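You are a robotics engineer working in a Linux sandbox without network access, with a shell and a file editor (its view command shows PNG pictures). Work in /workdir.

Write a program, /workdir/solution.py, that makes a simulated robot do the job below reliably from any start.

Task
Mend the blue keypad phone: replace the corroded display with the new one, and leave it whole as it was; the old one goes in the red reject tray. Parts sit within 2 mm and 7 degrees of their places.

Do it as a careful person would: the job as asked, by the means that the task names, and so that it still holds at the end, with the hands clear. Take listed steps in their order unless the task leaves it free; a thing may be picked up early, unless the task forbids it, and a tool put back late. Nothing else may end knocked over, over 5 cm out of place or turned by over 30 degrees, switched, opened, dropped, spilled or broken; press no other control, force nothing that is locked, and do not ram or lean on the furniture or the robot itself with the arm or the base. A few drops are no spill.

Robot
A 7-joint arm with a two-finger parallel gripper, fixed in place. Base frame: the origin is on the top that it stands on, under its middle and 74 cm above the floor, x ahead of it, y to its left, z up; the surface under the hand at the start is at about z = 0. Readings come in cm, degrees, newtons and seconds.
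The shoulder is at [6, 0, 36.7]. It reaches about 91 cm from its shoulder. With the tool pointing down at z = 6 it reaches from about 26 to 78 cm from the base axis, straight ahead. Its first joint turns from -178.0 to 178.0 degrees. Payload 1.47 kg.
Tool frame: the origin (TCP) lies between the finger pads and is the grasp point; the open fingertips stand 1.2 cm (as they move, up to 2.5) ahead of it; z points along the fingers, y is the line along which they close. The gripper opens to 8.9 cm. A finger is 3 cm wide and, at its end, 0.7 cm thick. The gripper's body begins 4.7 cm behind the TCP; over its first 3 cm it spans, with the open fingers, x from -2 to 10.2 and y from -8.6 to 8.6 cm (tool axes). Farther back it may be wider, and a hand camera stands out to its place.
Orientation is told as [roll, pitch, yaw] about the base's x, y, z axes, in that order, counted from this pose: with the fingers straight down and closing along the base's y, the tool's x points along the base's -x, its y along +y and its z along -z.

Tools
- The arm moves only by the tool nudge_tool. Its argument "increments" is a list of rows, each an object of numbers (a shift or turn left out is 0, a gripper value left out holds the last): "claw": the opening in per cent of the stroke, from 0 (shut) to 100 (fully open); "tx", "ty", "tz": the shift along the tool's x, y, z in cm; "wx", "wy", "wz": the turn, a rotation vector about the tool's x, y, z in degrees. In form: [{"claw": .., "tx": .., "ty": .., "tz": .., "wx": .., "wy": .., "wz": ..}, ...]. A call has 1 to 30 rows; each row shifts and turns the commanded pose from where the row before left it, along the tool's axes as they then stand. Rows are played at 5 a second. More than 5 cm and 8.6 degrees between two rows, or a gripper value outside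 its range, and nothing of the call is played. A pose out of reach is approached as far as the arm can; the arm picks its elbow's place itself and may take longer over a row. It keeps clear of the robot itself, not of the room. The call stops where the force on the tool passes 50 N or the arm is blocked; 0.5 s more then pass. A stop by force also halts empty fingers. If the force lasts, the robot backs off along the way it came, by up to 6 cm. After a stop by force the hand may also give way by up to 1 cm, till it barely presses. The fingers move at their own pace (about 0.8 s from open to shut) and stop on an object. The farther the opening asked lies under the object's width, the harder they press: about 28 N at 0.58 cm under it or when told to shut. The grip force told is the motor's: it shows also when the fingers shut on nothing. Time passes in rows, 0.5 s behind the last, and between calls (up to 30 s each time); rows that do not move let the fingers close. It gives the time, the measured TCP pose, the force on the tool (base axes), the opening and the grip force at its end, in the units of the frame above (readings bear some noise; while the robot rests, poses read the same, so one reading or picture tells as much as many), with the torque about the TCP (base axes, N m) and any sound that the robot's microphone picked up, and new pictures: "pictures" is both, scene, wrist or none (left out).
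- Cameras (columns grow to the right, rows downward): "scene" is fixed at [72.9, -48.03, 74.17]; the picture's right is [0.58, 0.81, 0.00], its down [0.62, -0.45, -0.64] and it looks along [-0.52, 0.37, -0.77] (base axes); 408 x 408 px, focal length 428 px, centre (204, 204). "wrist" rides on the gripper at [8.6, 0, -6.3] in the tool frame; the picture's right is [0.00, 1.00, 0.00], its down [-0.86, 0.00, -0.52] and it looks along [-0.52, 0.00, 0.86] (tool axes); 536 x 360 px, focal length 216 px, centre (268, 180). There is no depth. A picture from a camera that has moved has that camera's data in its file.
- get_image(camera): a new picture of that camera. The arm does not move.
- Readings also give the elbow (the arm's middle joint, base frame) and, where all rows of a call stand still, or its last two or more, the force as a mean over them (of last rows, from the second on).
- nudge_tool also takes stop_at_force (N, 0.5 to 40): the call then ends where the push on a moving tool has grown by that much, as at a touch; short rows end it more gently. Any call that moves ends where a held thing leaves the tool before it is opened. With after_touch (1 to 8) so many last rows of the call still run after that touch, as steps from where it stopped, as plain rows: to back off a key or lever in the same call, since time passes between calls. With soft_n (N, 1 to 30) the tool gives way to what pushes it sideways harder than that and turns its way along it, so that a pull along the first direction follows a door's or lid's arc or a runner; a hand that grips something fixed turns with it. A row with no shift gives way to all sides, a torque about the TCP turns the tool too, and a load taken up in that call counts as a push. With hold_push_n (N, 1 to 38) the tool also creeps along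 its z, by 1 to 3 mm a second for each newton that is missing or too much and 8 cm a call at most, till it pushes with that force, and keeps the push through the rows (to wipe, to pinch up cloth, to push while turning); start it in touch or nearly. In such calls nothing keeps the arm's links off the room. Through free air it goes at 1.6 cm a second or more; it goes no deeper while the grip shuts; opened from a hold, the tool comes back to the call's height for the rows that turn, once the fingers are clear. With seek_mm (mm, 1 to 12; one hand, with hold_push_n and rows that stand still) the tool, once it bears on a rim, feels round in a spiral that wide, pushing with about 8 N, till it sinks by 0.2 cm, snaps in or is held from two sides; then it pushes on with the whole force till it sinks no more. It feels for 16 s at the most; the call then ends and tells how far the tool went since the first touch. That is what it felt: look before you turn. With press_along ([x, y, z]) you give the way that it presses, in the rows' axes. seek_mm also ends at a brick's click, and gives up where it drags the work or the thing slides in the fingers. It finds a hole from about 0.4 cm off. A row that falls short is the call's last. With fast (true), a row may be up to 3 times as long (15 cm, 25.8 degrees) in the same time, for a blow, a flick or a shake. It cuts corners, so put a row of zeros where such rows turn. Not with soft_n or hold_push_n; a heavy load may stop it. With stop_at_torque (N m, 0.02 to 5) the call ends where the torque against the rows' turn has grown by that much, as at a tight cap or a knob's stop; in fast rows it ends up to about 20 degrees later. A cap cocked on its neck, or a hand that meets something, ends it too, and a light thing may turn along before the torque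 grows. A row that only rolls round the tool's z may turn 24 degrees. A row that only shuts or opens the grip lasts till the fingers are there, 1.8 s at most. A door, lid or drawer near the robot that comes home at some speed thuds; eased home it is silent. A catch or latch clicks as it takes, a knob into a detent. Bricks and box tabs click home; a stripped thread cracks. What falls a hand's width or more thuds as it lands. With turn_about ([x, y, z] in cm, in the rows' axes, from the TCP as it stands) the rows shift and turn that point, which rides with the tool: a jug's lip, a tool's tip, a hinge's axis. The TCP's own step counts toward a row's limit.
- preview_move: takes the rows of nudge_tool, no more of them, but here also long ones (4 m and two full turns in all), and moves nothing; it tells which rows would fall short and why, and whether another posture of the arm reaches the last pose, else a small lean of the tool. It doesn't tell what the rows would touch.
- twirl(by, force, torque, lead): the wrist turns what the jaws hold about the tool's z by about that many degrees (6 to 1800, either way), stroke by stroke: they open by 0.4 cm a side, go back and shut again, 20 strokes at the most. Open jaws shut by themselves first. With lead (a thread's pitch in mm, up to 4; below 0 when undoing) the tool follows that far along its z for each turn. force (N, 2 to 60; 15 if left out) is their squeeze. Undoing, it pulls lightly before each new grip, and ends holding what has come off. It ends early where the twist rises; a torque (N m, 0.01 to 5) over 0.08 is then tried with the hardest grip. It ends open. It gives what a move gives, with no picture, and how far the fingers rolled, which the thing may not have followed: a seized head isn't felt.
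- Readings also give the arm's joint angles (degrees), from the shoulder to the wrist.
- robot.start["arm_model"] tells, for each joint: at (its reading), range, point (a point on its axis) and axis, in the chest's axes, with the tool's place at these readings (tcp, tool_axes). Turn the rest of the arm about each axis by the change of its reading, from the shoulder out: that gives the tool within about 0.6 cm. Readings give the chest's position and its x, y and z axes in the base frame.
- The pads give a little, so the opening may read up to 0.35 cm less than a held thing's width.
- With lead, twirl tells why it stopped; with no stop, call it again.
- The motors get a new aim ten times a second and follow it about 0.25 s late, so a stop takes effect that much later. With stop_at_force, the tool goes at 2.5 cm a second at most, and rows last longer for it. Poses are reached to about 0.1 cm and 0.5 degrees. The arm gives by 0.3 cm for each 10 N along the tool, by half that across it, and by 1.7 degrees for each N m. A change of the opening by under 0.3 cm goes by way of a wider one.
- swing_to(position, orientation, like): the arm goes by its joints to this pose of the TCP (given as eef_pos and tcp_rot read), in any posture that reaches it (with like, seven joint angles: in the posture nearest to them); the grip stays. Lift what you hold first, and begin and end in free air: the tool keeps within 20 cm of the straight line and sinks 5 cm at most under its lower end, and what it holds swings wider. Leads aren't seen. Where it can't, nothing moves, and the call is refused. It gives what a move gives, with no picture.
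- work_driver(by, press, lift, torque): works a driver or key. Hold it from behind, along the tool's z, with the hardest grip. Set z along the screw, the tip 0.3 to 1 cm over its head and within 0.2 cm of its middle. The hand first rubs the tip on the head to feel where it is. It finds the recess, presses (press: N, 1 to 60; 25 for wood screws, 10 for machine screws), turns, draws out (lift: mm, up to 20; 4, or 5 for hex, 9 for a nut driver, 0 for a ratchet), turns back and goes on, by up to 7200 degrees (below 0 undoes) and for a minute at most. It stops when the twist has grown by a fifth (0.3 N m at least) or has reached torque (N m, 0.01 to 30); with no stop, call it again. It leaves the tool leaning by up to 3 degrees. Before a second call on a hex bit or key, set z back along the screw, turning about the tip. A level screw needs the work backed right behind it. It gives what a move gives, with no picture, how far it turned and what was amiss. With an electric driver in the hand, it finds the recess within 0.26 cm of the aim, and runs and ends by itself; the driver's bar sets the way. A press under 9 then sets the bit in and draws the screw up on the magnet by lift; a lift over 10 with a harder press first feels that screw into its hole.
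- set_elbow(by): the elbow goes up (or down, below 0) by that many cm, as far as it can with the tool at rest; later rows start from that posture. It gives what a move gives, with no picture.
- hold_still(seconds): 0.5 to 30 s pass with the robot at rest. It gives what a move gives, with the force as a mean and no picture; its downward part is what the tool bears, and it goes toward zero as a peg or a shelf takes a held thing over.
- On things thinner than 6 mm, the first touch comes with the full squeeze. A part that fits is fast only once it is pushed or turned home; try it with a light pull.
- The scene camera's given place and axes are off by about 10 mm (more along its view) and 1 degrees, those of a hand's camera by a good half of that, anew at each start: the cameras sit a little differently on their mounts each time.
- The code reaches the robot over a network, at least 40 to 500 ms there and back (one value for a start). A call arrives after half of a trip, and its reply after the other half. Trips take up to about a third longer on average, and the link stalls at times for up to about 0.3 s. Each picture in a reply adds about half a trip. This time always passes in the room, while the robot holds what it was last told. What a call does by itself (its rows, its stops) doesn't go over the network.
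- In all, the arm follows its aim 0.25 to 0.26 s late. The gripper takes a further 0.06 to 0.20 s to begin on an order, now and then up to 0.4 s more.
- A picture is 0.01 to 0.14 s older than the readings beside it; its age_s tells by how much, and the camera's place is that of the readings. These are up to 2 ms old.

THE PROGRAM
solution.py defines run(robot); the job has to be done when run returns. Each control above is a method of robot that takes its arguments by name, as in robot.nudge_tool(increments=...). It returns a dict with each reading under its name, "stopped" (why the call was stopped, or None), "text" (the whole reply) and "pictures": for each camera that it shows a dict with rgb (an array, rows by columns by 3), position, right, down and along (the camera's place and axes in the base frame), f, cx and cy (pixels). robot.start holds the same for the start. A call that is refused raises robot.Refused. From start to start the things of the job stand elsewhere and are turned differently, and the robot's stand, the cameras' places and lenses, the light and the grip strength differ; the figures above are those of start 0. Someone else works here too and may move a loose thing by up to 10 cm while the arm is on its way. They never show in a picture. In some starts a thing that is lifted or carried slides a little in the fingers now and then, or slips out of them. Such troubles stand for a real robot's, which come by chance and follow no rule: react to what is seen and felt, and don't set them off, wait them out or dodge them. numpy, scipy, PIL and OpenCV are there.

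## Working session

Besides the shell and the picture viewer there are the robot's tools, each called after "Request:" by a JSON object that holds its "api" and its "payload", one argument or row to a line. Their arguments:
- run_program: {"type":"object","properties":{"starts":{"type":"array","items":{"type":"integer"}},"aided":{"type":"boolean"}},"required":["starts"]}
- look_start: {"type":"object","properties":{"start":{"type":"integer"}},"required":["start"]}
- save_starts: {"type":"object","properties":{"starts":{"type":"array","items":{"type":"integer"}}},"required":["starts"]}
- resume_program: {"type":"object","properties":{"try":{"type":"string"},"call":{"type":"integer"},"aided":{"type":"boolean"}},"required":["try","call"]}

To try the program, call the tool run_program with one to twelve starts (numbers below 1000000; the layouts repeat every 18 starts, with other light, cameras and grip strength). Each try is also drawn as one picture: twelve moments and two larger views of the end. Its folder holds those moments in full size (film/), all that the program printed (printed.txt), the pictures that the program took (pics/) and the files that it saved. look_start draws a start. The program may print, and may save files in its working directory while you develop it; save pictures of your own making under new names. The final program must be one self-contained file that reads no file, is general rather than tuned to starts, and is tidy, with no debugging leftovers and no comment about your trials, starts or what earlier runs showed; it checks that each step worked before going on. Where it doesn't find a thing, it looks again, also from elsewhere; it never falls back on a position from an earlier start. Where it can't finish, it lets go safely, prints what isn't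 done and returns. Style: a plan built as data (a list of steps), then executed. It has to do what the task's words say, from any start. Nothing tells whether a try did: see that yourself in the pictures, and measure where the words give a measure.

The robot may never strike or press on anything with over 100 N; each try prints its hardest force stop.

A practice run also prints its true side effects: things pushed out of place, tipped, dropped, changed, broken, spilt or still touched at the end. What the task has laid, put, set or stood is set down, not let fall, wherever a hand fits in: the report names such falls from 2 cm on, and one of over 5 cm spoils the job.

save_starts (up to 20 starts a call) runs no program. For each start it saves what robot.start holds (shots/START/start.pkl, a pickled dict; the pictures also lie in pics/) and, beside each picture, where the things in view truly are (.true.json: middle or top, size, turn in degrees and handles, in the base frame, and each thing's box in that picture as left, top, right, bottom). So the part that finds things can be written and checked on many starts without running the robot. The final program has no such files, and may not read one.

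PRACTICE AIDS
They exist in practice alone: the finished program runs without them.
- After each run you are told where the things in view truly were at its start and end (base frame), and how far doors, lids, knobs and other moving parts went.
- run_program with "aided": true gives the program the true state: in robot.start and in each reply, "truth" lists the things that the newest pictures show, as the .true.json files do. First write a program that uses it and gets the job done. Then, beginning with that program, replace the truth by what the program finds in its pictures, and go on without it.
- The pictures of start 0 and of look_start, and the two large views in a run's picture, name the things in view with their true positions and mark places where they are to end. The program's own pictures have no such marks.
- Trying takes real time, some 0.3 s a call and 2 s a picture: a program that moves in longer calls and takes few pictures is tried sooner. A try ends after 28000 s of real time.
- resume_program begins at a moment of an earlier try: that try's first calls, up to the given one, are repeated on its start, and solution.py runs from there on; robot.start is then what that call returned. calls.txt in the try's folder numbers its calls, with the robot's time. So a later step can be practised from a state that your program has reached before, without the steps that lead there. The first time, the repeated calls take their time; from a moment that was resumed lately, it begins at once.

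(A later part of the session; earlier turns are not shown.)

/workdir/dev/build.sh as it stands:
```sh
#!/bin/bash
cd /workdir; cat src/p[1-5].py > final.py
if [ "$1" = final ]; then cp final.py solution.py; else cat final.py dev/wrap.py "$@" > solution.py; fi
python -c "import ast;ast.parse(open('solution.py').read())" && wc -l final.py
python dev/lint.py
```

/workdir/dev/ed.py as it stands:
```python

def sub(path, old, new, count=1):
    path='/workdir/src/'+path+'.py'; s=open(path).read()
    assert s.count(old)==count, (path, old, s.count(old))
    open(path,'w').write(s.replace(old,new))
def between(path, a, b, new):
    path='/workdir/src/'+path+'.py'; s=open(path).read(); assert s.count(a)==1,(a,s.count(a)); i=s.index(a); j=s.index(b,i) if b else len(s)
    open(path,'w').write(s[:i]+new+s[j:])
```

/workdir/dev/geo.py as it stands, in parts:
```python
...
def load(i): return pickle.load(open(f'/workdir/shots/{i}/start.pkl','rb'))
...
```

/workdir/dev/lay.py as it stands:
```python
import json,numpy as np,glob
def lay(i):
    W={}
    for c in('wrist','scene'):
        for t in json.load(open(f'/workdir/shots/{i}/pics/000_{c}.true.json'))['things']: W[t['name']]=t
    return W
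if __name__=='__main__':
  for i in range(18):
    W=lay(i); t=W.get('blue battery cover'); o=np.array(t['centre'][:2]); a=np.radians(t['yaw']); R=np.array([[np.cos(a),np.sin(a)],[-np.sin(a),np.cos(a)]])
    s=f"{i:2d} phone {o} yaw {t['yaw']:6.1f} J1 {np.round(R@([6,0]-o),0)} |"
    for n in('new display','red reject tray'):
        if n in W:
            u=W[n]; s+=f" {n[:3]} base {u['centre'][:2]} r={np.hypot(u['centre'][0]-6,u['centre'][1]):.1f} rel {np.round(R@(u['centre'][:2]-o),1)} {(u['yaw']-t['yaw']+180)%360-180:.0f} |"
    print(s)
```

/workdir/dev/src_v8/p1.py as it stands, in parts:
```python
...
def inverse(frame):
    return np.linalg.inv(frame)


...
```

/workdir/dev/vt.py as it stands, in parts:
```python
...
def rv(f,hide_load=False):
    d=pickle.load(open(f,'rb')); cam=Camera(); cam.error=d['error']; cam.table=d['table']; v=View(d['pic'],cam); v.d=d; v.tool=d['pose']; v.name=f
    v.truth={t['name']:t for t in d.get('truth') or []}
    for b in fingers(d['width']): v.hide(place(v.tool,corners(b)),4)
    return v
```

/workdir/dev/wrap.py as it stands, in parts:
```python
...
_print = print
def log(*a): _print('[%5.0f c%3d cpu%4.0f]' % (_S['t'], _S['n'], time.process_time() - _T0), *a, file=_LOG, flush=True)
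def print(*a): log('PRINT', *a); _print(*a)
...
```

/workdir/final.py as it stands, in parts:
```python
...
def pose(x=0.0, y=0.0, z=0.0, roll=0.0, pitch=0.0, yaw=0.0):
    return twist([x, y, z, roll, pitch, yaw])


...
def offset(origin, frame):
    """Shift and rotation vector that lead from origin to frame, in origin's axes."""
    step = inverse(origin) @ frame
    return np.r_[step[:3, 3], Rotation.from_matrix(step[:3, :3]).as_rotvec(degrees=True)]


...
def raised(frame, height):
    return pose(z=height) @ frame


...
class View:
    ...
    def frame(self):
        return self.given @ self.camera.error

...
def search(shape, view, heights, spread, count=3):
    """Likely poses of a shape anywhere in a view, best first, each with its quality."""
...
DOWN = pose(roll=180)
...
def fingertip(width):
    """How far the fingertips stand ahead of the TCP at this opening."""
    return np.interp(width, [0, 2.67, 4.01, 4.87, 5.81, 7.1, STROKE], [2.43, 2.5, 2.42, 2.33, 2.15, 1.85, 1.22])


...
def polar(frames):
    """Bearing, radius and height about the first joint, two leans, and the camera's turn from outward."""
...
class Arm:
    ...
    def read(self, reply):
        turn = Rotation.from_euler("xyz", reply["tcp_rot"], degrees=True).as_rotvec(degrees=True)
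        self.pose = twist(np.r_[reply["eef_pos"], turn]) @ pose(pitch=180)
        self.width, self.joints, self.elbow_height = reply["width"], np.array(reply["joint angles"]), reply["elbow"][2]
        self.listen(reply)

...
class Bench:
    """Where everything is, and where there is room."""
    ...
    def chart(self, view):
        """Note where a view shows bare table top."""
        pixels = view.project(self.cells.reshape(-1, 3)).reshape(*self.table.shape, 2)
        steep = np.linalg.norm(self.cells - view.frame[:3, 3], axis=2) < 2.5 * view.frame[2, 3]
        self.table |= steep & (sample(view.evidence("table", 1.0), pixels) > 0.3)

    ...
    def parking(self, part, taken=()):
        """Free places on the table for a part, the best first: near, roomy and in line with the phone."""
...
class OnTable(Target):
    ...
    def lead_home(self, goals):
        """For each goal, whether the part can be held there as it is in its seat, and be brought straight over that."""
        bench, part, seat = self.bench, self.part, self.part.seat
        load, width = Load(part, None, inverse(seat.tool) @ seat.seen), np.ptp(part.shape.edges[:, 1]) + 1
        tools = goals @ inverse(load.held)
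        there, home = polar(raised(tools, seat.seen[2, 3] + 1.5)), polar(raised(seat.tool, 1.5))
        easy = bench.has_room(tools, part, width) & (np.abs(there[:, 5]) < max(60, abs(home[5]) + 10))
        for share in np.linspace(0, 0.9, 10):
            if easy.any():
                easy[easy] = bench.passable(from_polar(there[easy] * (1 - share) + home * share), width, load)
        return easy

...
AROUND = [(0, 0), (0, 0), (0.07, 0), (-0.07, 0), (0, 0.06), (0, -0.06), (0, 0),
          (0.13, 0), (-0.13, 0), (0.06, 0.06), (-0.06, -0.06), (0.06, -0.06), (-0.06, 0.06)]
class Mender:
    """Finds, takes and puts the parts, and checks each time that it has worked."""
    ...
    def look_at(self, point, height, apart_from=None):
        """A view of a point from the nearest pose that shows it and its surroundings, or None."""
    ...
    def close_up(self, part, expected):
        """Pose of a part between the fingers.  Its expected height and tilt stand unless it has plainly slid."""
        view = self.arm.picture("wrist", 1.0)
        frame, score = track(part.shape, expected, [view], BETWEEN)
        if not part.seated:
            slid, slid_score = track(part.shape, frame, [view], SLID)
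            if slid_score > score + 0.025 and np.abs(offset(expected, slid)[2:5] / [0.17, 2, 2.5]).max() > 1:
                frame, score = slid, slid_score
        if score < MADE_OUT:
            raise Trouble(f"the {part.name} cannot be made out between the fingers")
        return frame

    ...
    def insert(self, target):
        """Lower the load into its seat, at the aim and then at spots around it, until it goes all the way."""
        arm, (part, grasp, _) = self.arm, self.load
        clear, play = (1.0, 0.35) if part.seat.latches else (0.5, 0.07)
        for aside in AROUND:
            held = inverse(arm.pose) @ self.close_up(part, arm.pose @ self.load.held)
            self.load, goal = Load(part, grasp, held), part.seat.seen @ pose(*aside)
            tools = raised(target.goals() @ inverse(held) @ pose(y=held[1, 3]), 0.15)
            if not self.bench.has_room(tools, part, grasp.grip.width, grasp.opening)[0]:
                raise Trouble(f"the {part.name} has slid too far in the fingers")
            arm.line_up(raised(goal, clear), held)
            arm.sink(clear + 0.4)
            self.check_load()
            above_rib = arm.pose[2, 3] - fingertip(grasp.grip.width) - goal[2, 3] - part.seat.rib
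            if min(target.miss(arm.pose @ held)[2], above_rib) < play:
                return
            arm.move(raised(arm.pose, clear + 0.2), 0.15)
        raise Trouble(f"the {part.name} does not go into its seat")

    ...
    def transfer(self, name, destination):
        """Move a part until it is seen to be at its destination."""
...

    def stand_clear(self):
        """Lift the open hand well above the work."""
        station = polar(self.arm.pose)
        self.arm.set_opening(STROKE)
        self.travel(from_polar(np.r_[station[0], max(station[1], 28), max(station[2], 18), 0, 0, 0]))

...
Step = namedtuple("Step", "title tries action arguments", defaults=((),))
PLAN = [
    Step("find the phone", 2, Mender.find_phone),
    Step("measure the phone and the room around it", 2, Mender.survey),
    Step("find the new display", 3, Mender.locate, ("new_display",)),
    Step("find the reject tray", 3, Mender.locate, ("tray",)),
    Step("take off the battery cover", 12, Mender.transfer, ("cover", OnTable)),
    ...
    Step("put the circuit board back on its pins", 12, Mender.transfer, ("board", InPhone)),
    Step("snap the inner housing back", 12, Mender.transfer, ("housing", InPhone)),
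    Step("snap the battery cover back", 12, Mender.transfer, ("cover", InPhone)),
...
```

View /workdir/a.png

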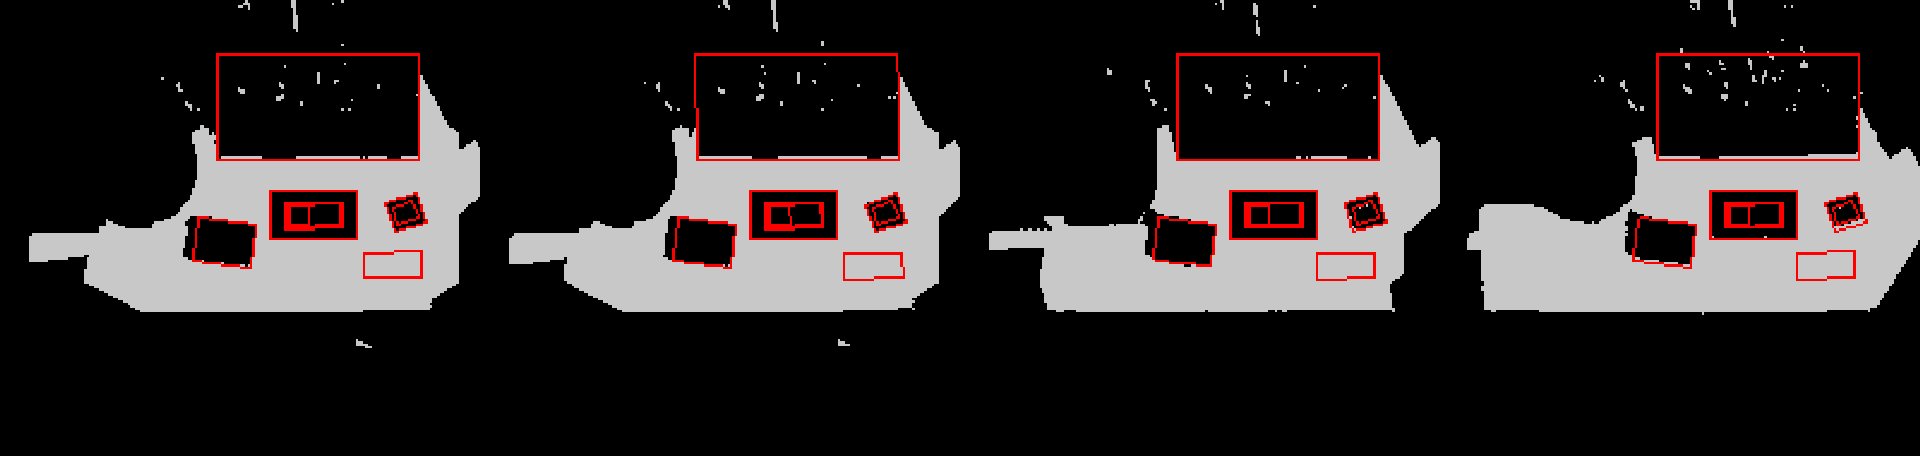

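```bash
cd /workdir/dev && cat > /tmp/e.py <<'E'
from ed import *
sub('p4',"polar(raised(tools, seat.seen[2, 3] + 1.5)), polar(raised(seat.tool, 1.5))","polar(raised(tools, seat.seen[2, 3] + 2)), polar(raised(seat.tool, 2))")
E
cp -r ../src src_v9; PYTHONPATH=. python /tmp/e.py; cat > t45.py <<'E'
exec(open('/workdir/dev/vt.py').read())
import re
from multiprocessing import Pool
def job(R):
    R+='/'
    fs=sorted(glob.glob(R+'*.pkl')); L=open(R+'log.txt').read()
    m=re.search(r'c *(\d+) cpu[ \d]+\]   choose inner housing',L); c=int(m[1])
    went=re.search(r'carried to (\([^)]*\))',L[m.end():])[1]
    nxt=[f for f in fs if int(f[-7:-4])>c][0]
    fs=[f for f in fs if int(f[-7:-4])<=c]
    b=Bench(); D=pickle.load(open(nxt,'rb'))
    for t in b.things: t.frame=D['things'][t.name]
    for f in fs[:-3]:
        v=rv(f); v.camera.error=D['error']; v.camera.table=D['table']
        if v.frame[2,3]<60: b.chart(v)
    h=b.housing
    side=min((0,180),key=lambda s:np.linalg.norm(offset(D['pose'],h.frame@pose(yaw=s)@DOWN)[3:]))
    h.seat.seen=h.frame; h.seat.tool=h.frame@pose(z=0.4+fingertip(5.4),yaw=side)@DOWN
    G=b.parking(h); e=OnTable(b,h).lead_home(G); k=int(np.argmax(e))
    f=lambda g: offset(b.phone.frame,g)[[0,1,5]].round(1).tolist()
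    n=int(re.search(r'start(\d+)',R)[1])
    return n%18,R[-14:],'went',went,'cheapest',f(G[0]),'first easy',k,f(G[k]),int(e.sum()),len(G)
with Pool(2) as p:
    for r in sorted(p.map(job,sum([glob.glob('/workdir/runs/%s_*'%a) for a in sys.argv[1:]],[]))): print(*r)
E
python t45.py 057 061 056
```

```text
0 /061_start162/ went (-39.00 -10.50 0.00 yaw -70.0 tilt 0.0) cheapest [0.0, -13.5, -0.0] first easy 0 [0.0, -13.5, -0.0] 28 98
0 ns/057_start0/ went (-39.00 -12.00 0.00 yaw -70.0 tilt 0.0) cheapest [0.0, -13.5, 0.0] first easy 0 [0.0, -13.5, 0.0] 46 228
1 /061_start163/ went (0.00 -13.50 0.00 yaw -0.0 tilt 0.0) cheapest [0.0, -13.5, -0.0] first easy 0 [0.0, -13.5, -0.0] 18 171
1 ns/057_start1/ went (0.00 -12.00 0.00 yaw -0.0 tilt 0.0) cheapest [-0.0, -13.5, -0.0] first easy 0 [-0.0, -13.5, -0.0] 15 39
2 /061_start164/ went (-6.00 -13.50 0.00 yaw 0.0 tilt 0.0) cheapest [-6.0, -13.5, 0.0] first easy 0 [-6.0, -13.5, 0.0] 16 170
2 ns/057_start2/ went (-4.50 -12.00 0.00 yaw -0.0 tilt 0.0) cheapest [-4.5, -13.5, 0.0] first easy 0 [-4.5, -13.5, 0.0] 19 87
3 /061_start165/ went (-4.50 -13.50 0.00 yaw 0.0 tilt 0.0) cheapest [-4.5, -13.5, 0.0] first easy 0 [-4.5, -13.5, 0.0] 16 179
3 ns/057_start3/ went (-3.00 -12.00 0.00 yaw -0.0 tilt 0.0) cheapest [-3.0, -13.5, -0.0] first easy 0 [-3.0, -13.5, -0.0] 11 99
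4 /056_start148/ went (-7.50 -12.00 0.00 yaw 0.0 tilt 0.0) cheapest [-7.5, -13.5, 0.0] first easy 0 [-7.5, -13.5, 0.0] 22 339
4 /061_start166/ went (-7.50 -13.50 0.00 yaw 0.0 tilt 0.0) cheapest [-7.5, -13.5, 0.0] first easy 0 [-7.5, -13.5, 0.0] 248 1401
4 ns/057_start4/ went (-7.50 -12.00 0.00 yaw -0.0 tilt 0.0) cheapest [-7.5, -13.5, -0.0] first easy 0 [-7.5, -13.5, -0.0] 19 331
5 /056_start149/ went (-6.00 -12.00 0.00 yaw -0.0 tilt 0.0) cheapest [-6.0, -13.5, -0.0] first easy 0 [-6.0, -13.5, -0.0] 339 1481
5 /061_start167/ went (-6.00 -13.50 0.00 yaw -0.0 tilt 0.0) cheapest [-6.0, -13.5, -0.0] first easy 0 [-6.0, -13.5, -0.0] 24 120
5 ns/057_start5/ went (-4.50 -12.00 0.00 yaw 0.0 tilt 0.0) cheapest [-4.5, -13.5, 0.0] first easy 0 [-4.5, -13.5, 0.0] 12 76
6 /056_start150/ went (-4.50 -12.00 0.00 yaw 0.0 tilt 0.0) cheapest [-4.5, -13.5, 0.0] first easy 0 [-4.5, -13.5, 0.0] 11 57
6 /061_start168/ went (-4.50 -13.50 0.00 yaw 0.0 tilt 0.0) cheapest [-4.5, -13.5, 0.0] first easy 0 [-4.5, -13.5, 0.0] 10 30
6 ns/057_start6/ went (-4.50 -12.00 0.00 yaw 0.0 tilt 0.0) cheapest [-4.5, -13.5, -0.0] first easy 0 [-4.5, -13.5, -0.0] 527 1500
7 /056_start151/ went (-4.50 -12.00 0.00 yaw -0.0 tilt 0.0) cheapest [-4.5, -13.5, -0.0] first easy 0 [-4.5, -13.5, -0.0] 12 433
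7 /061_start169/ went (-6.00 -13.50 0.00 yaw 0.0 tilt 0.0) cheapest [-6.0, -13.5, 0.0] first easy 0 [-6.0, -13.5, 0.0] 27 373
7 ns/057_start7/ went (-6.00 -12.00 0.00 yaw -0.0 tilt 0.0) cheapest [-6.0, -13.5, 0.0] first easy 0 [-6.0, -13.5, 0.0] 18 200
8 /056_start152/ went (-1.50 -12.00 0.00 yaw 0.0 tilt 0.0) cheapest [0.0, -13.5, 0.0] first easy 0 [0.0, -13.5, 0.0] 21 58
8 /061_start170/ went (0.00 -13.50 0.00 yaw 0.0 tilt 0.0) cheapest [0.0, -13.5, 0.0] first easy 0 [0.0, -13.5, 0.0] 13 27
8 ns/057_start8/ went (-1.50 -12.00 0.00 yaw 0.0 tilt 0.0) cheapest [0.0, -13.5, 0.0] first easy 0 [0.0, -13.5, 0.0] 21 45
9 /056_start153/ went (-0.00 -12.00 0.00 yaw -0.0 tilt 0.0) cheapest [-0.0, -13.5, -0.0] first easy 0 [-0.0, -13.5, -0.0] 29 195
9 ns/057_start9/ went (0.00 -12.00 0.00 yaw -0.0 tilt 0.0) cheapest [0.0, -13.5, -0.0] first easy 0 [0.0, -13.5, -0.0] 29 222
10 /056_start154/ went (-1.50 -12.00 0.00 yaw 0.0 tilt 0.0) cheapest [-1.5, -13.5, 0.0] first easy 0 [-1.5, -13.5, 0.0] 46 84
11 /056_start155/ went (0.00 -12.00 0.00 yaw 0.0 tilt 0.0) cheapest [0.0, -13.5, -0.0] first easy 0 [0.0, -13.5, -0.0] 60 180
11 s/057_start11/ went (0.00 -12.00 0.00 yaw -0.0 tilt 0.0) cheapest [0.0, -13.5, 0.0] first easy 0 [0.0, -13.5, 0.0] 89 370
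12 /056_start156/ went (0.00 -12.00 0.00 yaw 0.0 tilt 0.0) cheapest [0.0, -13.5, -0.0] first easy 0 [0.0, -13.5, -0.0] 61 146
12 s/057_start12/ went (0.00 -12.00 0.00 yaw -0.0 tilt 0.0) cheapest [0.0, -13.5, -0.0] first easy 0 [0.0, -13.5, -0.0] 299 1299
13 /056_start157/ went (-1.50 -12.00 0.00 yaw 0.0 tilt 0.0) cheapest [0.0, -13.5, -0.0] first easy 0 [0.0, -13.5, -0.0] 16 66
14 /056_start158/ went (-1.50 -12.00 0.00 yaw 0.0 tilt 0.0) cheapest [-1.5, -13.5, 0.0] first easy 0 [-1.5, -13.5, 0.0] 37 93
15 /061_start159/ went (-1.50 -13.50 0.00 yaw -0.0 tilt 0.0) cheapest [-1.5, -13.5, -0.0] first easy 0 [-1.5, -13.5, -0.0] 29 92
16 /061_start160/ went (0.00 -13.50 0.00 yaw -0.0 tilt 0.0) cheapest [0.0, -13.5, -0.0] first easy 0 [0.0, -13.5, -0.0] 101 215
17 /056_start143/ went (-1.50 -12.00 0.00 yaw -0.0 tilt 0.0) cheapest [-1.5, -13.5, 0.0] first easy 0 [-1.5, -13.5, 0.0] 51 111
17 /061_start161/ went (-1.50 -13.50 0.00 yaw -0.0 tilt 0.0) cheapest [-1.5, -13.5, -0.0] first easy 0 [-1.5, -13.5, -0.0] 38 72
```

```bash
cd /workdir/dev && cat > /tmp/e.py <<'E'
from ed import *
sub('p5',"""            if slid_score > score + 0.025 and np.abs(offset(expected, slid)[2:5] / [0.17, 2, 2.5]).max() > 1:
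""","""            blur = 0.17, 2, 1.5 if part.seat.latches else 2.5
            if slid_score > score + 0.025 and np.abs(offset(expected, slid)[2:5] / blur).max() > 1:
""")
sub('p5','''        """Lower the load into its seat, at the aim and then at spots around it, until it goes all the way."""
''','''        """Lower the load into its seat, at the aim and then at spots around it, until it goes all the way.

        The housing is offered only once: where it stops short, its rim may have tipped the board.
        """
''')
sub('p5',"        for aside in AROUND:\n","        for aside in AROUND[:1] if part is self.bench.housing else AROUND:\n")
sub('p5','''    def stand_clear(self):''','''    def cover_board(self):
        """Snap the housing over the board.  After a mishap above it, the board is first put on its pins anew."""
        board = self.bench.board
        if not board.seated:
            self.transfer("housing", OnTable)
            self.transfer("board", InPhone)
        try:
            self.transfer("housing", InPhone)
        except Trouble:
            if np.linalg.norm(self.arm.pose[:2, 3] - board.frame[:2, 3]) < 11:
                board.seated = board.sure = False
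            raise

    def stand_clear(self):''')
sub('p5','''Step("snap the inner housing back", 12, Mender.transfer, ("housing", InPhone)),''','''Step("snap the inner housing back", 16, Mender.cover_board),''')
E
PYTHONPATH=. python /tmp/e.py; grep -n "def distance" -A6 ../src/p1.py
cat > askew2.py <<'E'

# practice: offer the housing askew once, let the program cope, then look under it
_take = Mender.take
_A = dict(on=False, offers=0)
def take(m, part, grasp, way):
    if not (_A['on'] and part is m.bench.housing): return _take(m, part, grasp, way)
    _A['on'] = False
    a = (2.2, 3)[int(abs(m.scene_view.frame[0, 3]) * 1000) % 2]
    log('ASKEW', a)
    _take(m, part, grasp._replace(frame=grasp.frame @ pose(z=1.0) @ pose(pitch=a) @ pose(z=-1.2)), way)
    _A['offers'] = 4
Mender.take = take
_insert = Mender.insert
def insert(m, target):
    if not _A['offers']: return _insert(m, target)
    part = m.load.part
    for k in range(4):
        part.seated = True
        try: return _insert(m, target)
        except Slip: raise
        except Trouble:
            if k == 3: raise
        finally: part.seated = False; _A['offers'] = 0
Mender.insert = insert
def arm_it(m): _A['on'] = True
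def peek(m):
    m.bench.housing.seated = False
    m.transfer('housing', OnTable)
    m.look_at(m.bench.board.frame[:3, 3], 7)
    t, s = _S['W']['red circuit board'], _S['W']['round speaker']
    _print('UNDER', (inverse(m.bench.phone.frame) @ [*t['centre'], 1])[:2], t['foot_top_z'], t['tilt'], s['foot_top_z'])
_P = _print
def print(*a):
    log('PRINT', *a)
    if not a[0].startswith('Done'): _P(*a)
PLAN[6:] = [PLAN[6], PLAN[9]] + [Step('arm', 1, arm_it), PLAN[10], Step('peek', 6, peek)] * 2
E
cd ..; dev/build.sh dev/askew2.py
```

```text
77:def distance(first, second):
78-    return np.linalg.norm(first[:3, 3] - second[:3, 3])
79-
80-
81-# ---------------------------------------------------------------- what the things look like
82-
83-# A block's top shows its colour.  Its outline is "sharp" (good for measuring), "faint" or None.
1712 final.py
```

Request:
{"api": "run_program", "payload": {
  "starts": [162,0,126,11,29,47,18,36,1,6],
  "aided": true
}}

```text
start 162: the program ran to its end; ended at 706 s after 590 calls; force stops 0; side effects: none; picture: runs/064_start162/film.png
truly, at the start (base frame, cm): new display middle [54.2, -9.5, 1.6], turned 17.0 degrees; phone fascia middle [35.0, -10.0, 2.2], turned 0.0 degrees; grey inner housing middle [35.0, -10.0, 2.7], turned 0.0 degrees; blue battery cover middle [35.0, -10.0, 3.7], turned 0.0 degrees; tray top [16.5, -15.5, 0.4], turned -7.0 degrees; red reject tray middle [16.5, -15.5, 1.0], turned -7.0 degrees
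truly, at the end (base frame, cm): keypad middle [37.6, -10.0, 2.2], turned 0.0 degrees; new display middle [54.2, -9.5, 1.6], turned 17.0 degrees; red circuit board middle [37.0, -23.5, 2.2], turned 0.0 degrees; round speaker middle [33.0, -23.6, 2.4], turned 2.0 degrees; phone fascia middle [35.0, -10.0, 2.2], turned 0.0 degrees; grey inner housing middle [35.1, -23.6, 0.9], turned 0.0 degrees; blue battery cover middle [51.2, -20.5, 0.4], turned 0.0 degrees; corroded display middle [32.0, -10.0, 2.2], turned 0.0 degrees; tray top [16.5, -15.5, 0.4], turned -7.0 degrees; red reject tray middle [16.5, -15.5, 1.0], turned -7.0 degrees; small parts board middle [54.2, -9.5, 0.7], turned 17.0 degrees; leaflet middle [36.0, 11.2, 13.3], turned 0.0 degrees
truly, parts that move: door lever turns from 0 (shut) to 40 (open) degrees: -0 at the start, -0 to -0 on the way, -0 at the end
Trying again: the inner housing does not go into its seat.
Trying again: the part slipped out of the fingers.
UNDER [0.08 0.02] [2.5, 2.9] 0 [2.6, 3.1]
Trying again: the inner housing does not go into its seat.
Trying again: the circuit board has slid too far in the fingers.
Trying again: the inner housing is not where it was.
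Trying again: the inner housing was not found.
Trying again: the inner housing was not found.
Stopped: the inner housing was not found.
Not done: snap the inner housing back; peek.

start 0: the program ran to its end; ended at 650 s after 484 calls; force stops 0; side effects: none; picture: runs/064_start0/film.png
truly, at the start (base frame, cm): new display middle [54.2, -9.5, 1.6], turned 17.0 degrees; phone fascia middle [35.0, -10.0, 2.2], turned 0.0 degrees; grey inner housing middle [35.0, -10.0, 2.7], turned 0.0 degrees; blue battery cover middle [35.0, -10.0, 3.7], turned 0.0 degrees; tray top [16.5, -15.5, 0.4], turned -7.0 degrees; red reject tray middle [16.5, -15.5, 1.0], turned -7.0 degrees; small parts board middle [54.2, -9.5, 0.7], turned 17.0 degrees; leaflet middle [36.0, 11.2, 13.3], turned 0.0 degrees
truly, at the end (base frame, cm): keypad middle [37.7, -16.7, 1.1], turned 0.0 degrees; new display middle [54.2, -9.5, 1.6], turned 17.0 degrees; purple keypad-phone battery middle [36.8, -10.0, 2.6], turned 0.0 degrees; phone fascia middle [35.0, -16.7, 1.1], turned 0.0 degrees; grey inner housing middle [35.0, -10.0, 1.7], turned 0.0 degrees; blue battery cover middle [51.5, -20.5, 0.4], turned 0.0 degrees; corroded display middle [32.1, -16.7, 1.1], turned 0.0 degrees; tray top [16.5, -15.5, 0.4], turned -7.0 degrees; leaflet middle [36.0, 11.2, 13.3], turned 0.0 degrees; small parts board middle [54.2, -9.5, 0.7], turned 17.0 degrees; red reject tray middle [16.5, -15.5, 1.0], turned -7.0 degrees
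Trying again: the inner housing does not go into its seat.
Trying again: the hand did not get where it was sent.
Trying again: the inner housing does not lie in its seat.
Trying again: the inner housing is not where it was.
Trying again: there is no way to take hold of the inner housing.
Trying again: there is no way to take hold of the inner housing.
Trying again: there is no way to take hold of the inner housing.
Trying again: there is no way to take hold of the inner housing.
Trying again: there is no way to take hold of the inner housing.
Trying again: there is no way to take hold of the inner housing.
Trying again: there is no way to take hold of the inner housing.
Trying again: there is no way to take hold of the inner housing.
Trying again: there is no way to take hold of the inner housing.
Trying again: there is no way to take hold of the inner housing.
Trying again: there is no way to take hold of the inner housing.
Stopped: there is no way to take hold of the inner housing.
Not done: snap the inner housing back; peek; arm; snap the inner housing back; peek.

start 126: the program ran to its end; ended at 640 s after 386 calls; force stops 0; side effects: none; picture: runs/064_start126/film.png
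truly, at the start (base frame, cm): new display middle [54.2, -9.5, 1.6], turned 17.0 degrees; phone fascia middle [35.0, -10.0, 2.2], turned 0.0 degrees; grey inner housing middle [35.0, -10.0, 2.7], turned 0.0 degrees; blue battery cover middle [35.0, -10.0, 3.7], turned 0.0 degrees; tray top [16.5, -15.5, 0.4], turned -7.0 degrees; leaflet middle [36.0, 11.2, 13.3], turned 0.0 degrees; small parts board middle [54.2, -9.5, 0.7], turned 17.0 degrees
truly, at the end (base frame, cm): new display middle [54.2, -9.5, 1.6], turned 17.0 degrees; red circuit board middle [35.3, -10.6, 2.8], turned 5.0 degrees; round speaker middle [31.4, -11.0, 2.9], turned 6.0 degrees; purple keypad-phone battery middle [36.8, -23.5, 1.7], turned 0.0 degrees; phone fascia middle [35.0, -10.0, 2.2], turned 0.0 degrees; grey inner housing middle [35.0, -23.5, 0.9], turned 0.0 degrees; blue battery cover middle [51.5, -20.4, 0.4], turned 0.0 degrees; corroded display middle [32.0, -10.0, 2.2], turned 0.0 degrees; tray top [16.5, -15.5, 0.4], turned -7.0 degrees; red reject tray middle [16.5, -15.5, 1.0], turned -7.0 degrees; small parts board middle [54.2, -9.5, 0.7], turned 17.0 degrees; leaflet middle [36.0, 11.2, 13.3], turned 0.0 degrees
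Trying again: the part slipped out of the fingers.
Trying again: the fingers did not close on the circuit board.
Trying again: the fingers did not close on the circuit board.
Trying again: the fingers did not close on the circuit board.
Trying again: the fingers did not close on the circuit board.
Trying again: the fingers did not close on the circuit board.
Trying again: the fingers did not close on the circuit board.
Trying again: the fingers did not close on the circuit board.
Trying again: the fingers did not close on the circuit board.
Trying again: the fingers did not close on the circuit board.
Trying again: the fingers did not close on the circuit board.
Stopped: the fingers did not close on the circuit board.
Not done: put the circuit board back on its pins; arm; snap the inner housing back; peek; arm; snap the inner housing back; peek.

start 11: the program ran to its end; ended at 553 s after 430 calls; force stops 0; side effects: none; picture: runs/064_start11/film.png
truly, at the start (base frame, cm): new display middle [12.7, -55.8, 1.6], turned -54.0 degrees; phone fascia middle [10.0, -35.0, 2.2], turned -90.0 degrees; grey inner housing middle [10.0, -35.0, 2.7], turned -90.0 degrees; blue battery cover middle [10.0, -35.0, 3.7], turned -90.0 degrees; tray top [12.3, -18.6, 0.4], turned -115.0 degrees; red reject tray middle [12.3, -18.6, 1.0], turned -115.0 degrees; small parts board middle [12.7, -55.8, 0.7], turned -54.0 degrees; leaflet middle [32.2, -36.1, 13.3], turned -90.0 degrees
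truly, at the end (base frame, cm): new display middle [12.7, -55.8, 1.6], turned -54.0 degrees; red circuit board middle [10.0, -35.1, 2.7], turned -90.0 degrees; round speaker middle [10.1, -31.2, 2.9], turned -90.0 degrees; purple keypad-phone battery middle [-3.5, -36.8, 1.7], turned -90.0 degrees; phone fascia middle [10.0, -35.0, 2.2], turned -90.0 degrees; grey inner housing middle [-3.4, -35.0, 0.9], turned -90.0 degrees; blue battery cover middle [-0.4, -51.3, 0.4], turned -90.0 degrees; tray top [12.3, -18.6, 0.4], turned -115.0 degrees; red reject tray middle [12.3, -18.6, 1.0], turned -115.0 degrees; leaflet middle [32.2, -36.1, 13.3], turned -90.0 degrees; small parts board middle [12.7, -55.8, 0.7], turned -54.0 degrees
Trying again: the inner housing does not go into its seat.
Trying again: the part slipped out of the fingers.
UNDER [ 0.06 -0.07] [2.5, 2.9] 0 [2.6, 3.1]
Trying again: the inner housing does not go into its seat.
UNDER [ 0.06 -0.07] [2.5, 2.9] 0 [2.6, 3.1]

start 29: the program ran to its end; ended at 837 s after 549 calls; force stops 0; side effects: none; picture: runs/064_start29/film.png
truly, at the start (base frame, cm): new display middle [12.7, -55.8, 1.6], turned -54.0 degrees; phone fascia middle [10.0, -35.0, 2.2], turned -90.0 degrees; grey inner housing middle [10.0, -35.0, 2.7], turned -90.0 degrees; blue battery cover middle [10.0, -35.0, 3.7], turned -90.0 degrees; tray top [12.3, -18.6, 0.4], turned -115.0 degrees; leaflet middle [32.2, -36.1, 13.3], turned -90.0 degrees; small parts board middle [12.7, -55.8, 0.7], turned -54.0 degrees; red reject tray middle [12.3, -18.6, 1.0], turned -115.0 degrees
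truly, at the end (base frame, cm): keypad middle [10.0, -37.6, 2.2], turned -90.0 degrees; new display middle [12.7, -55.8, 1.6], turned -54.0 degrees; red circuit board middle [-3.6, -36.9, 2.2], turned -90.0 degrees; round speaker middle [-3.6, -33.0, 2.4], turned -90.0 degrees; phone fascia middle [10.0, -35.0, 2.2], turned -90.0 degrees; grey inner housing middle [-3.4, -35.0, 0.9], turned -90.0 degrees; blue battery cover middle [-0.4, -51.4, 0.4], turned -90.0 degrees; corroded display middle [10.0, -32.0, 2.2], turned -90.0 degrees; tray top [12.3, -18.6, 0.4], turned -115.0 degrees; red reject tray middle [12.3, -18.6, 1.0], turned -115.0 degrees; small parts board middle [12.7, -55.8, 0.7], turned -54.0 degrees; leaflet middle [32.2, -36.1, 13.3], turned -90.0 degrees
Trying again: the inner housing does not go into its seat.
UNDER [0.11 0.02] [2.5, 2.9] 0 [2.6, 3.1]
Trying again: the inner housing does not go into its seat.
Trying again: the circuit board has slid too far in the fingers.
Trying again: the inner housing is not where it was.
Trying again: the inner housing was not found.
Trying again: the inner housing was not found.
Stopped: the inner housing was not found.
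Not done: snap the inner housing back; peek.

start 47: the program ran to its end; ended at 511 s after 376 calls; force stops 0; side effects: none; picture: runs/064_start47/film.png
truly, at the start (base frame, cm): new display middle [12.7, -55.8, 1.6], turned -54.0 degrees; phone fascia middle [10.0, -35.0, 2.2], turned -90.0 degrees; grey inner housing middle [10.0, -35.0, 2.7], turned -90.0 degrees; blue battery cover middle [10.0, -35.0, 3.7], turned -90.0 degrees; tray top [12.3, -18.6, 0.4], turned -115.0 degrees
truly, at the end (base frame, cm): new display middle [12.7, -55.8, 1.6], turned -54.0 degrees; red circuit board middle [10.0, -35.1, 2.7], turned -90.0 degrees; round speaker middle [10.0, -31.2, 2.9], turned -90.0 degrees; purple keypad-phone battery middle [-3.6, -36.9, 1.7], turned -90.0 degrees; phone fascia middle [10.0, -35.0, 2.2], turned -90.0 degrees; grey inner housing middle [-3.7, -35.1, 0.9], turned -90.0 degrees; blue battery cover middle [-0.5, -51.3, 0.4], turned -90.0 degrees; tray top [12.3, -18.6, 0.4], turned -115.0 degrees; red reject tray middle [12.3, -18.6, 1.0], turned -115.0 degrees; leaflet middle [32.2, -36.1, 13.3], turned -90.0 degrees; small parts board middle [12.7, -55.8, 0.7], turned -54.0 degrees
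UNDER [0.14 0.07] [2.5, 2.9] 0 [2.6, 3.1]
Trying again: the inner housing does not go into its seat.
UNDER [0.14 0.07] [2.5, 2.9] 0 [2.6, 3.1]

start 18: the program ran to its end; ended at 992 s after 634 calls; force stops 0; side effects: none; picture: runs/064_start18/film.png
truly, at the start (base frame, cm): new display middle [54.2, -9.5, 1.6], turned 17.0 degrees; phone fascia middle [35.0, -10.0, 2.2], turned 0.0 degrees; grey inner housing middle [35.0, -10.0, 2.7], turned 0.0 degrees; blue battery cover middle [35.0, -10.0, 3.7], turned 0.0 degrees; tray top [16.5, -15.5, 0.4], turned -7.0 degrees; small parts board middle [54.2, -9.5, 0.7], turned 17.0 degrees; leaflet middle [36.0, 11.2, 13.3], turned 0.0 degrees; red reject tray middle [16.5, -15.5, 1.0], turned -7.0 degrees
truly, at the end (base frame, cm): keypad middle [37.6, -10.0, 2.2], turned 0.0 degrees; new display middle [54.2, -9.5, 1.6], turned 17.0 degrees; red circuit board middle [36.8, -23.3, 2.2], turned 1.0 degrees; round speaker middle [32.8, -23.3, 2.4], turned 1.0 degrees; phone fascia middle [35.0, -10.0, 2.2], turned 0.0 degrees; grey inner housing middle [34.9, -23.4, 0.9], turned 1.0 degrees; blue battery cover middle [51.4, -20.2, 0.4], turned 0.0 degrees; corroded display middle [32.0, -10.0, 2.2], turned 0.0 degrees; tray top [16.5, -15.5, 0.4], turned -7.0 degrees; red reject tray middle [16.5, -15.5, 1.0], turned -7.0 degrees; small parts board middle [54.2, -9.5, 0.7], turned 17.0 degrees; leaflet middle [36.0, 11.2, 13.3], turned 0.0 degrees
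truly, parts that move: door lever turns from 0 (shut) to 40 (open) degrees: -0 at the start, -0 to -0 on the way, -0 at the end
Trying again: the inner housing does not go into its seat.
UNDER [ 0.09 -0.01] [2.5, 2.9] 0 [2.6, 3.1]
Trying again: the inner housing does not go into its seat.
Trying again: the circuit board has slid too far in the fingers.
Trying again: the inner housing is not where it was.
Trying again: the hand did not get where it was sent.
Trying again: the inner housing was not found.
Trying again: the inner housing was not found.
Stopped: the inner housing was not found.
Not done: snap the inner housing back; peek.

start 36: the program ran to its end; ended at 538 s after 415 calls; force stops 0; side effects: none; picture: runs/064_start36/film.png
truly, at the start (base frame, cm): new display middle [54.2, -9.5, 1.6], turned 17.0 degrees; phone fascia middle [35.0, -10.0, 2.2], turned 0.0 degrees; grey inner housing middle [35.0, -10.0, 2.7], turned 0.0 degrees; blue battery cover middle [35.0, -10.0, 3.7], turned 0.0 degrees; tray top [16.5, -15.5, 0.4], turned -7.0 degrees; leaflet middle [36.0, 11.2, 13.3], turned 0.0 degrees; small parts board middle [54.2, -9.5, 0.7], turned 17.0 degrees
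truly, at the end (base frame, cm): keypad middle [37.6, -10.0, 2.2], turned 0.0 degrees; new display middle [54.2, -9.5, 1.6], turned 17.0 degrees; red circuit board middle [35.1, -10.0, 2.7], turned 0.0 degrees; round speaker middle [31.2, -9.9, 2.9], turned 1.0 degrees; purple keypad-phone battery middle [36.8, -23.6, 1.7], turned 0.0 degrees; phone fascia middle [35.0, -10.0, 2.2], turned 0.0 degrees; grey inner housing middle [35.0, -23.6, 0.9], turned 0.0 degrees; blue battery cover middle [51.3, -20.3, 0.4], turned 1.0 degrees; corroded display middle [32.0, -10.0, 2.2], turned 0.0 degrees; tray top [16.5, -15.5, 0.4], turned -7.0 degrees; red reject tray middle [16.5, -15.5, 1.0], turned -7.0 degrees; leaflet middle [36.0, 11.2, 13.3], turned 0.0 degrees; small parts board middle [54.2, -9.5, 0.7], turned 17.0 degrees
Trying again: the part slipped out of the fingers.
UNDER [ 0.13 -0.03] [2.5, 2.9] 0 [2.6, 3.1]
Trying again: the part slipped out of the fingers.
UNDER [ 0.13 -0.03] [2.5, 2.9] 0 [2.6, 3.1]

start 1: the program ran to its end; ended at 577 s after 411 calls; force stops 0; side effects: none; picture: runs/064_start1/film.png
truly, at the start (base frame, cm): new display middle [6.0, -16.9, 1.6], turned 163.0 degrees; grey inner housing middle [17.7, -24.7, 2.7], turned 135.0 degrees; blue battery cover middle [17.7, -24.7, 3.7], turned 135.0 degrees; tray top [33.6, -44.7, 0.4], turned 114.0 degrees
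truly, at the end (base frame, cm): new display middle [6.0, -16.9, 1.6], turned 163.0 degrees; red circuit board middle [17.6, -24.6, 2.7], turned 135.0 degrees; round speaker middle [20.4, -27.4, 2.9], turned 135.0 degrees; purple keypad-phone battery middle [26.1, -14.0, 1.7], turned 135.0 degrees; phone fascia middle [17.7, -24.7, 2.2], turned 135.0 degrees; grey inner housing middle [27.3, -15.3, 0.9], turned 135.0 degrees; blue battery cover middle [36.7, -28.9, 0.4], turned 135.0 degrees; tray top [33.6, -44.7, 0.4], turned 114.0 degrees; small parts board middle [6.0, -16.9, 0.7], turned 163.0 degrees; leaflet middle [1.9, -40.6, 13.3], turned 135.0 degrees; red reject tray middle [33.6, -44.7, 1.0], turned 114.0 degrees
Trying again: the inner housing does not go into its seat.
UNDER [ 0.15 -0.  ] [2.5, 2.9] 0 [2.6, 3.1]
Trying again: the inner housing does not go into its seat.
UNDER [ 0.22 -0.07] [2.5, 2.9] 0 [2.6, 3.1]

start 6: the program ran to its end; ended at 602 s after 402 calls; force stops 0; side effects: none; picture: runs/064_start6/film.png
truly, at the start (base frame, cm): new display middle [20.7, -2.5, 1.6], turned -123.0 degrees; phone fascia middle [24.7, 10.6, 2.2], turned -135.0 degrees; grey inner housing middle [24.7, 10.6, 2.7], turned -135.0 degrees; blue battery cover middle [24.7, 10.6, 3.7], turned -135.0 degrees; tray top [37.9, 19.9, 0.4], turned -143.0 degrees; red reject tray middle [37.9, 19.9, 1.0], turned -143.0 degrees; leaflet middle [40.6, -5.2, 13.3], turned -135.0 degrees; small parts board middle [20.7, -2.5, 0.7], turned -123.0 degrees
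truly, at the end (base frame, cm): new display middle [20.7, -2.5, 1.6], turned -123.0 degrees; red circuit board middle [24.7, 10.6, 2.7], turned -135.0 degrees; round speaker middle [27.5, 13.3, 2.9], turned -134.0 degrees; purple keypad-phone battery middle [17.0, 22.2, 1.7], turned -135.0 degrees; phone fascia middle [24.7, 10.6, 2.2], turned -135.0 degrees; grey inner housing middle [18.3, 23.4, 0.9], turned -135.0 degrees; blue battery cover middle [33.2, 31.9, 0.4], turned -135.0 degrees; tray top [37.9, 19.9, 0.4], turned -143.0 degrees; red reject tray middle [37.9, 19.9, 1.0], turned -143.0 degrees; small parts board middle [20.7, -2.5, 0.7], turned -123.0 degrees; leaflet middle [40.6, -5.2, 13.3], turned -135.0 degrees
Trying again: the inner housing does not go into its seat.
UNDER [0.14 0.09] [2.5, 2.9] 0 [2.6, 3.1]
Trying again: the inner housing does not go into its seat.
UNDER [0.07 0.01] [2.5, 2.9] 0 [2.6, 3.1]
```

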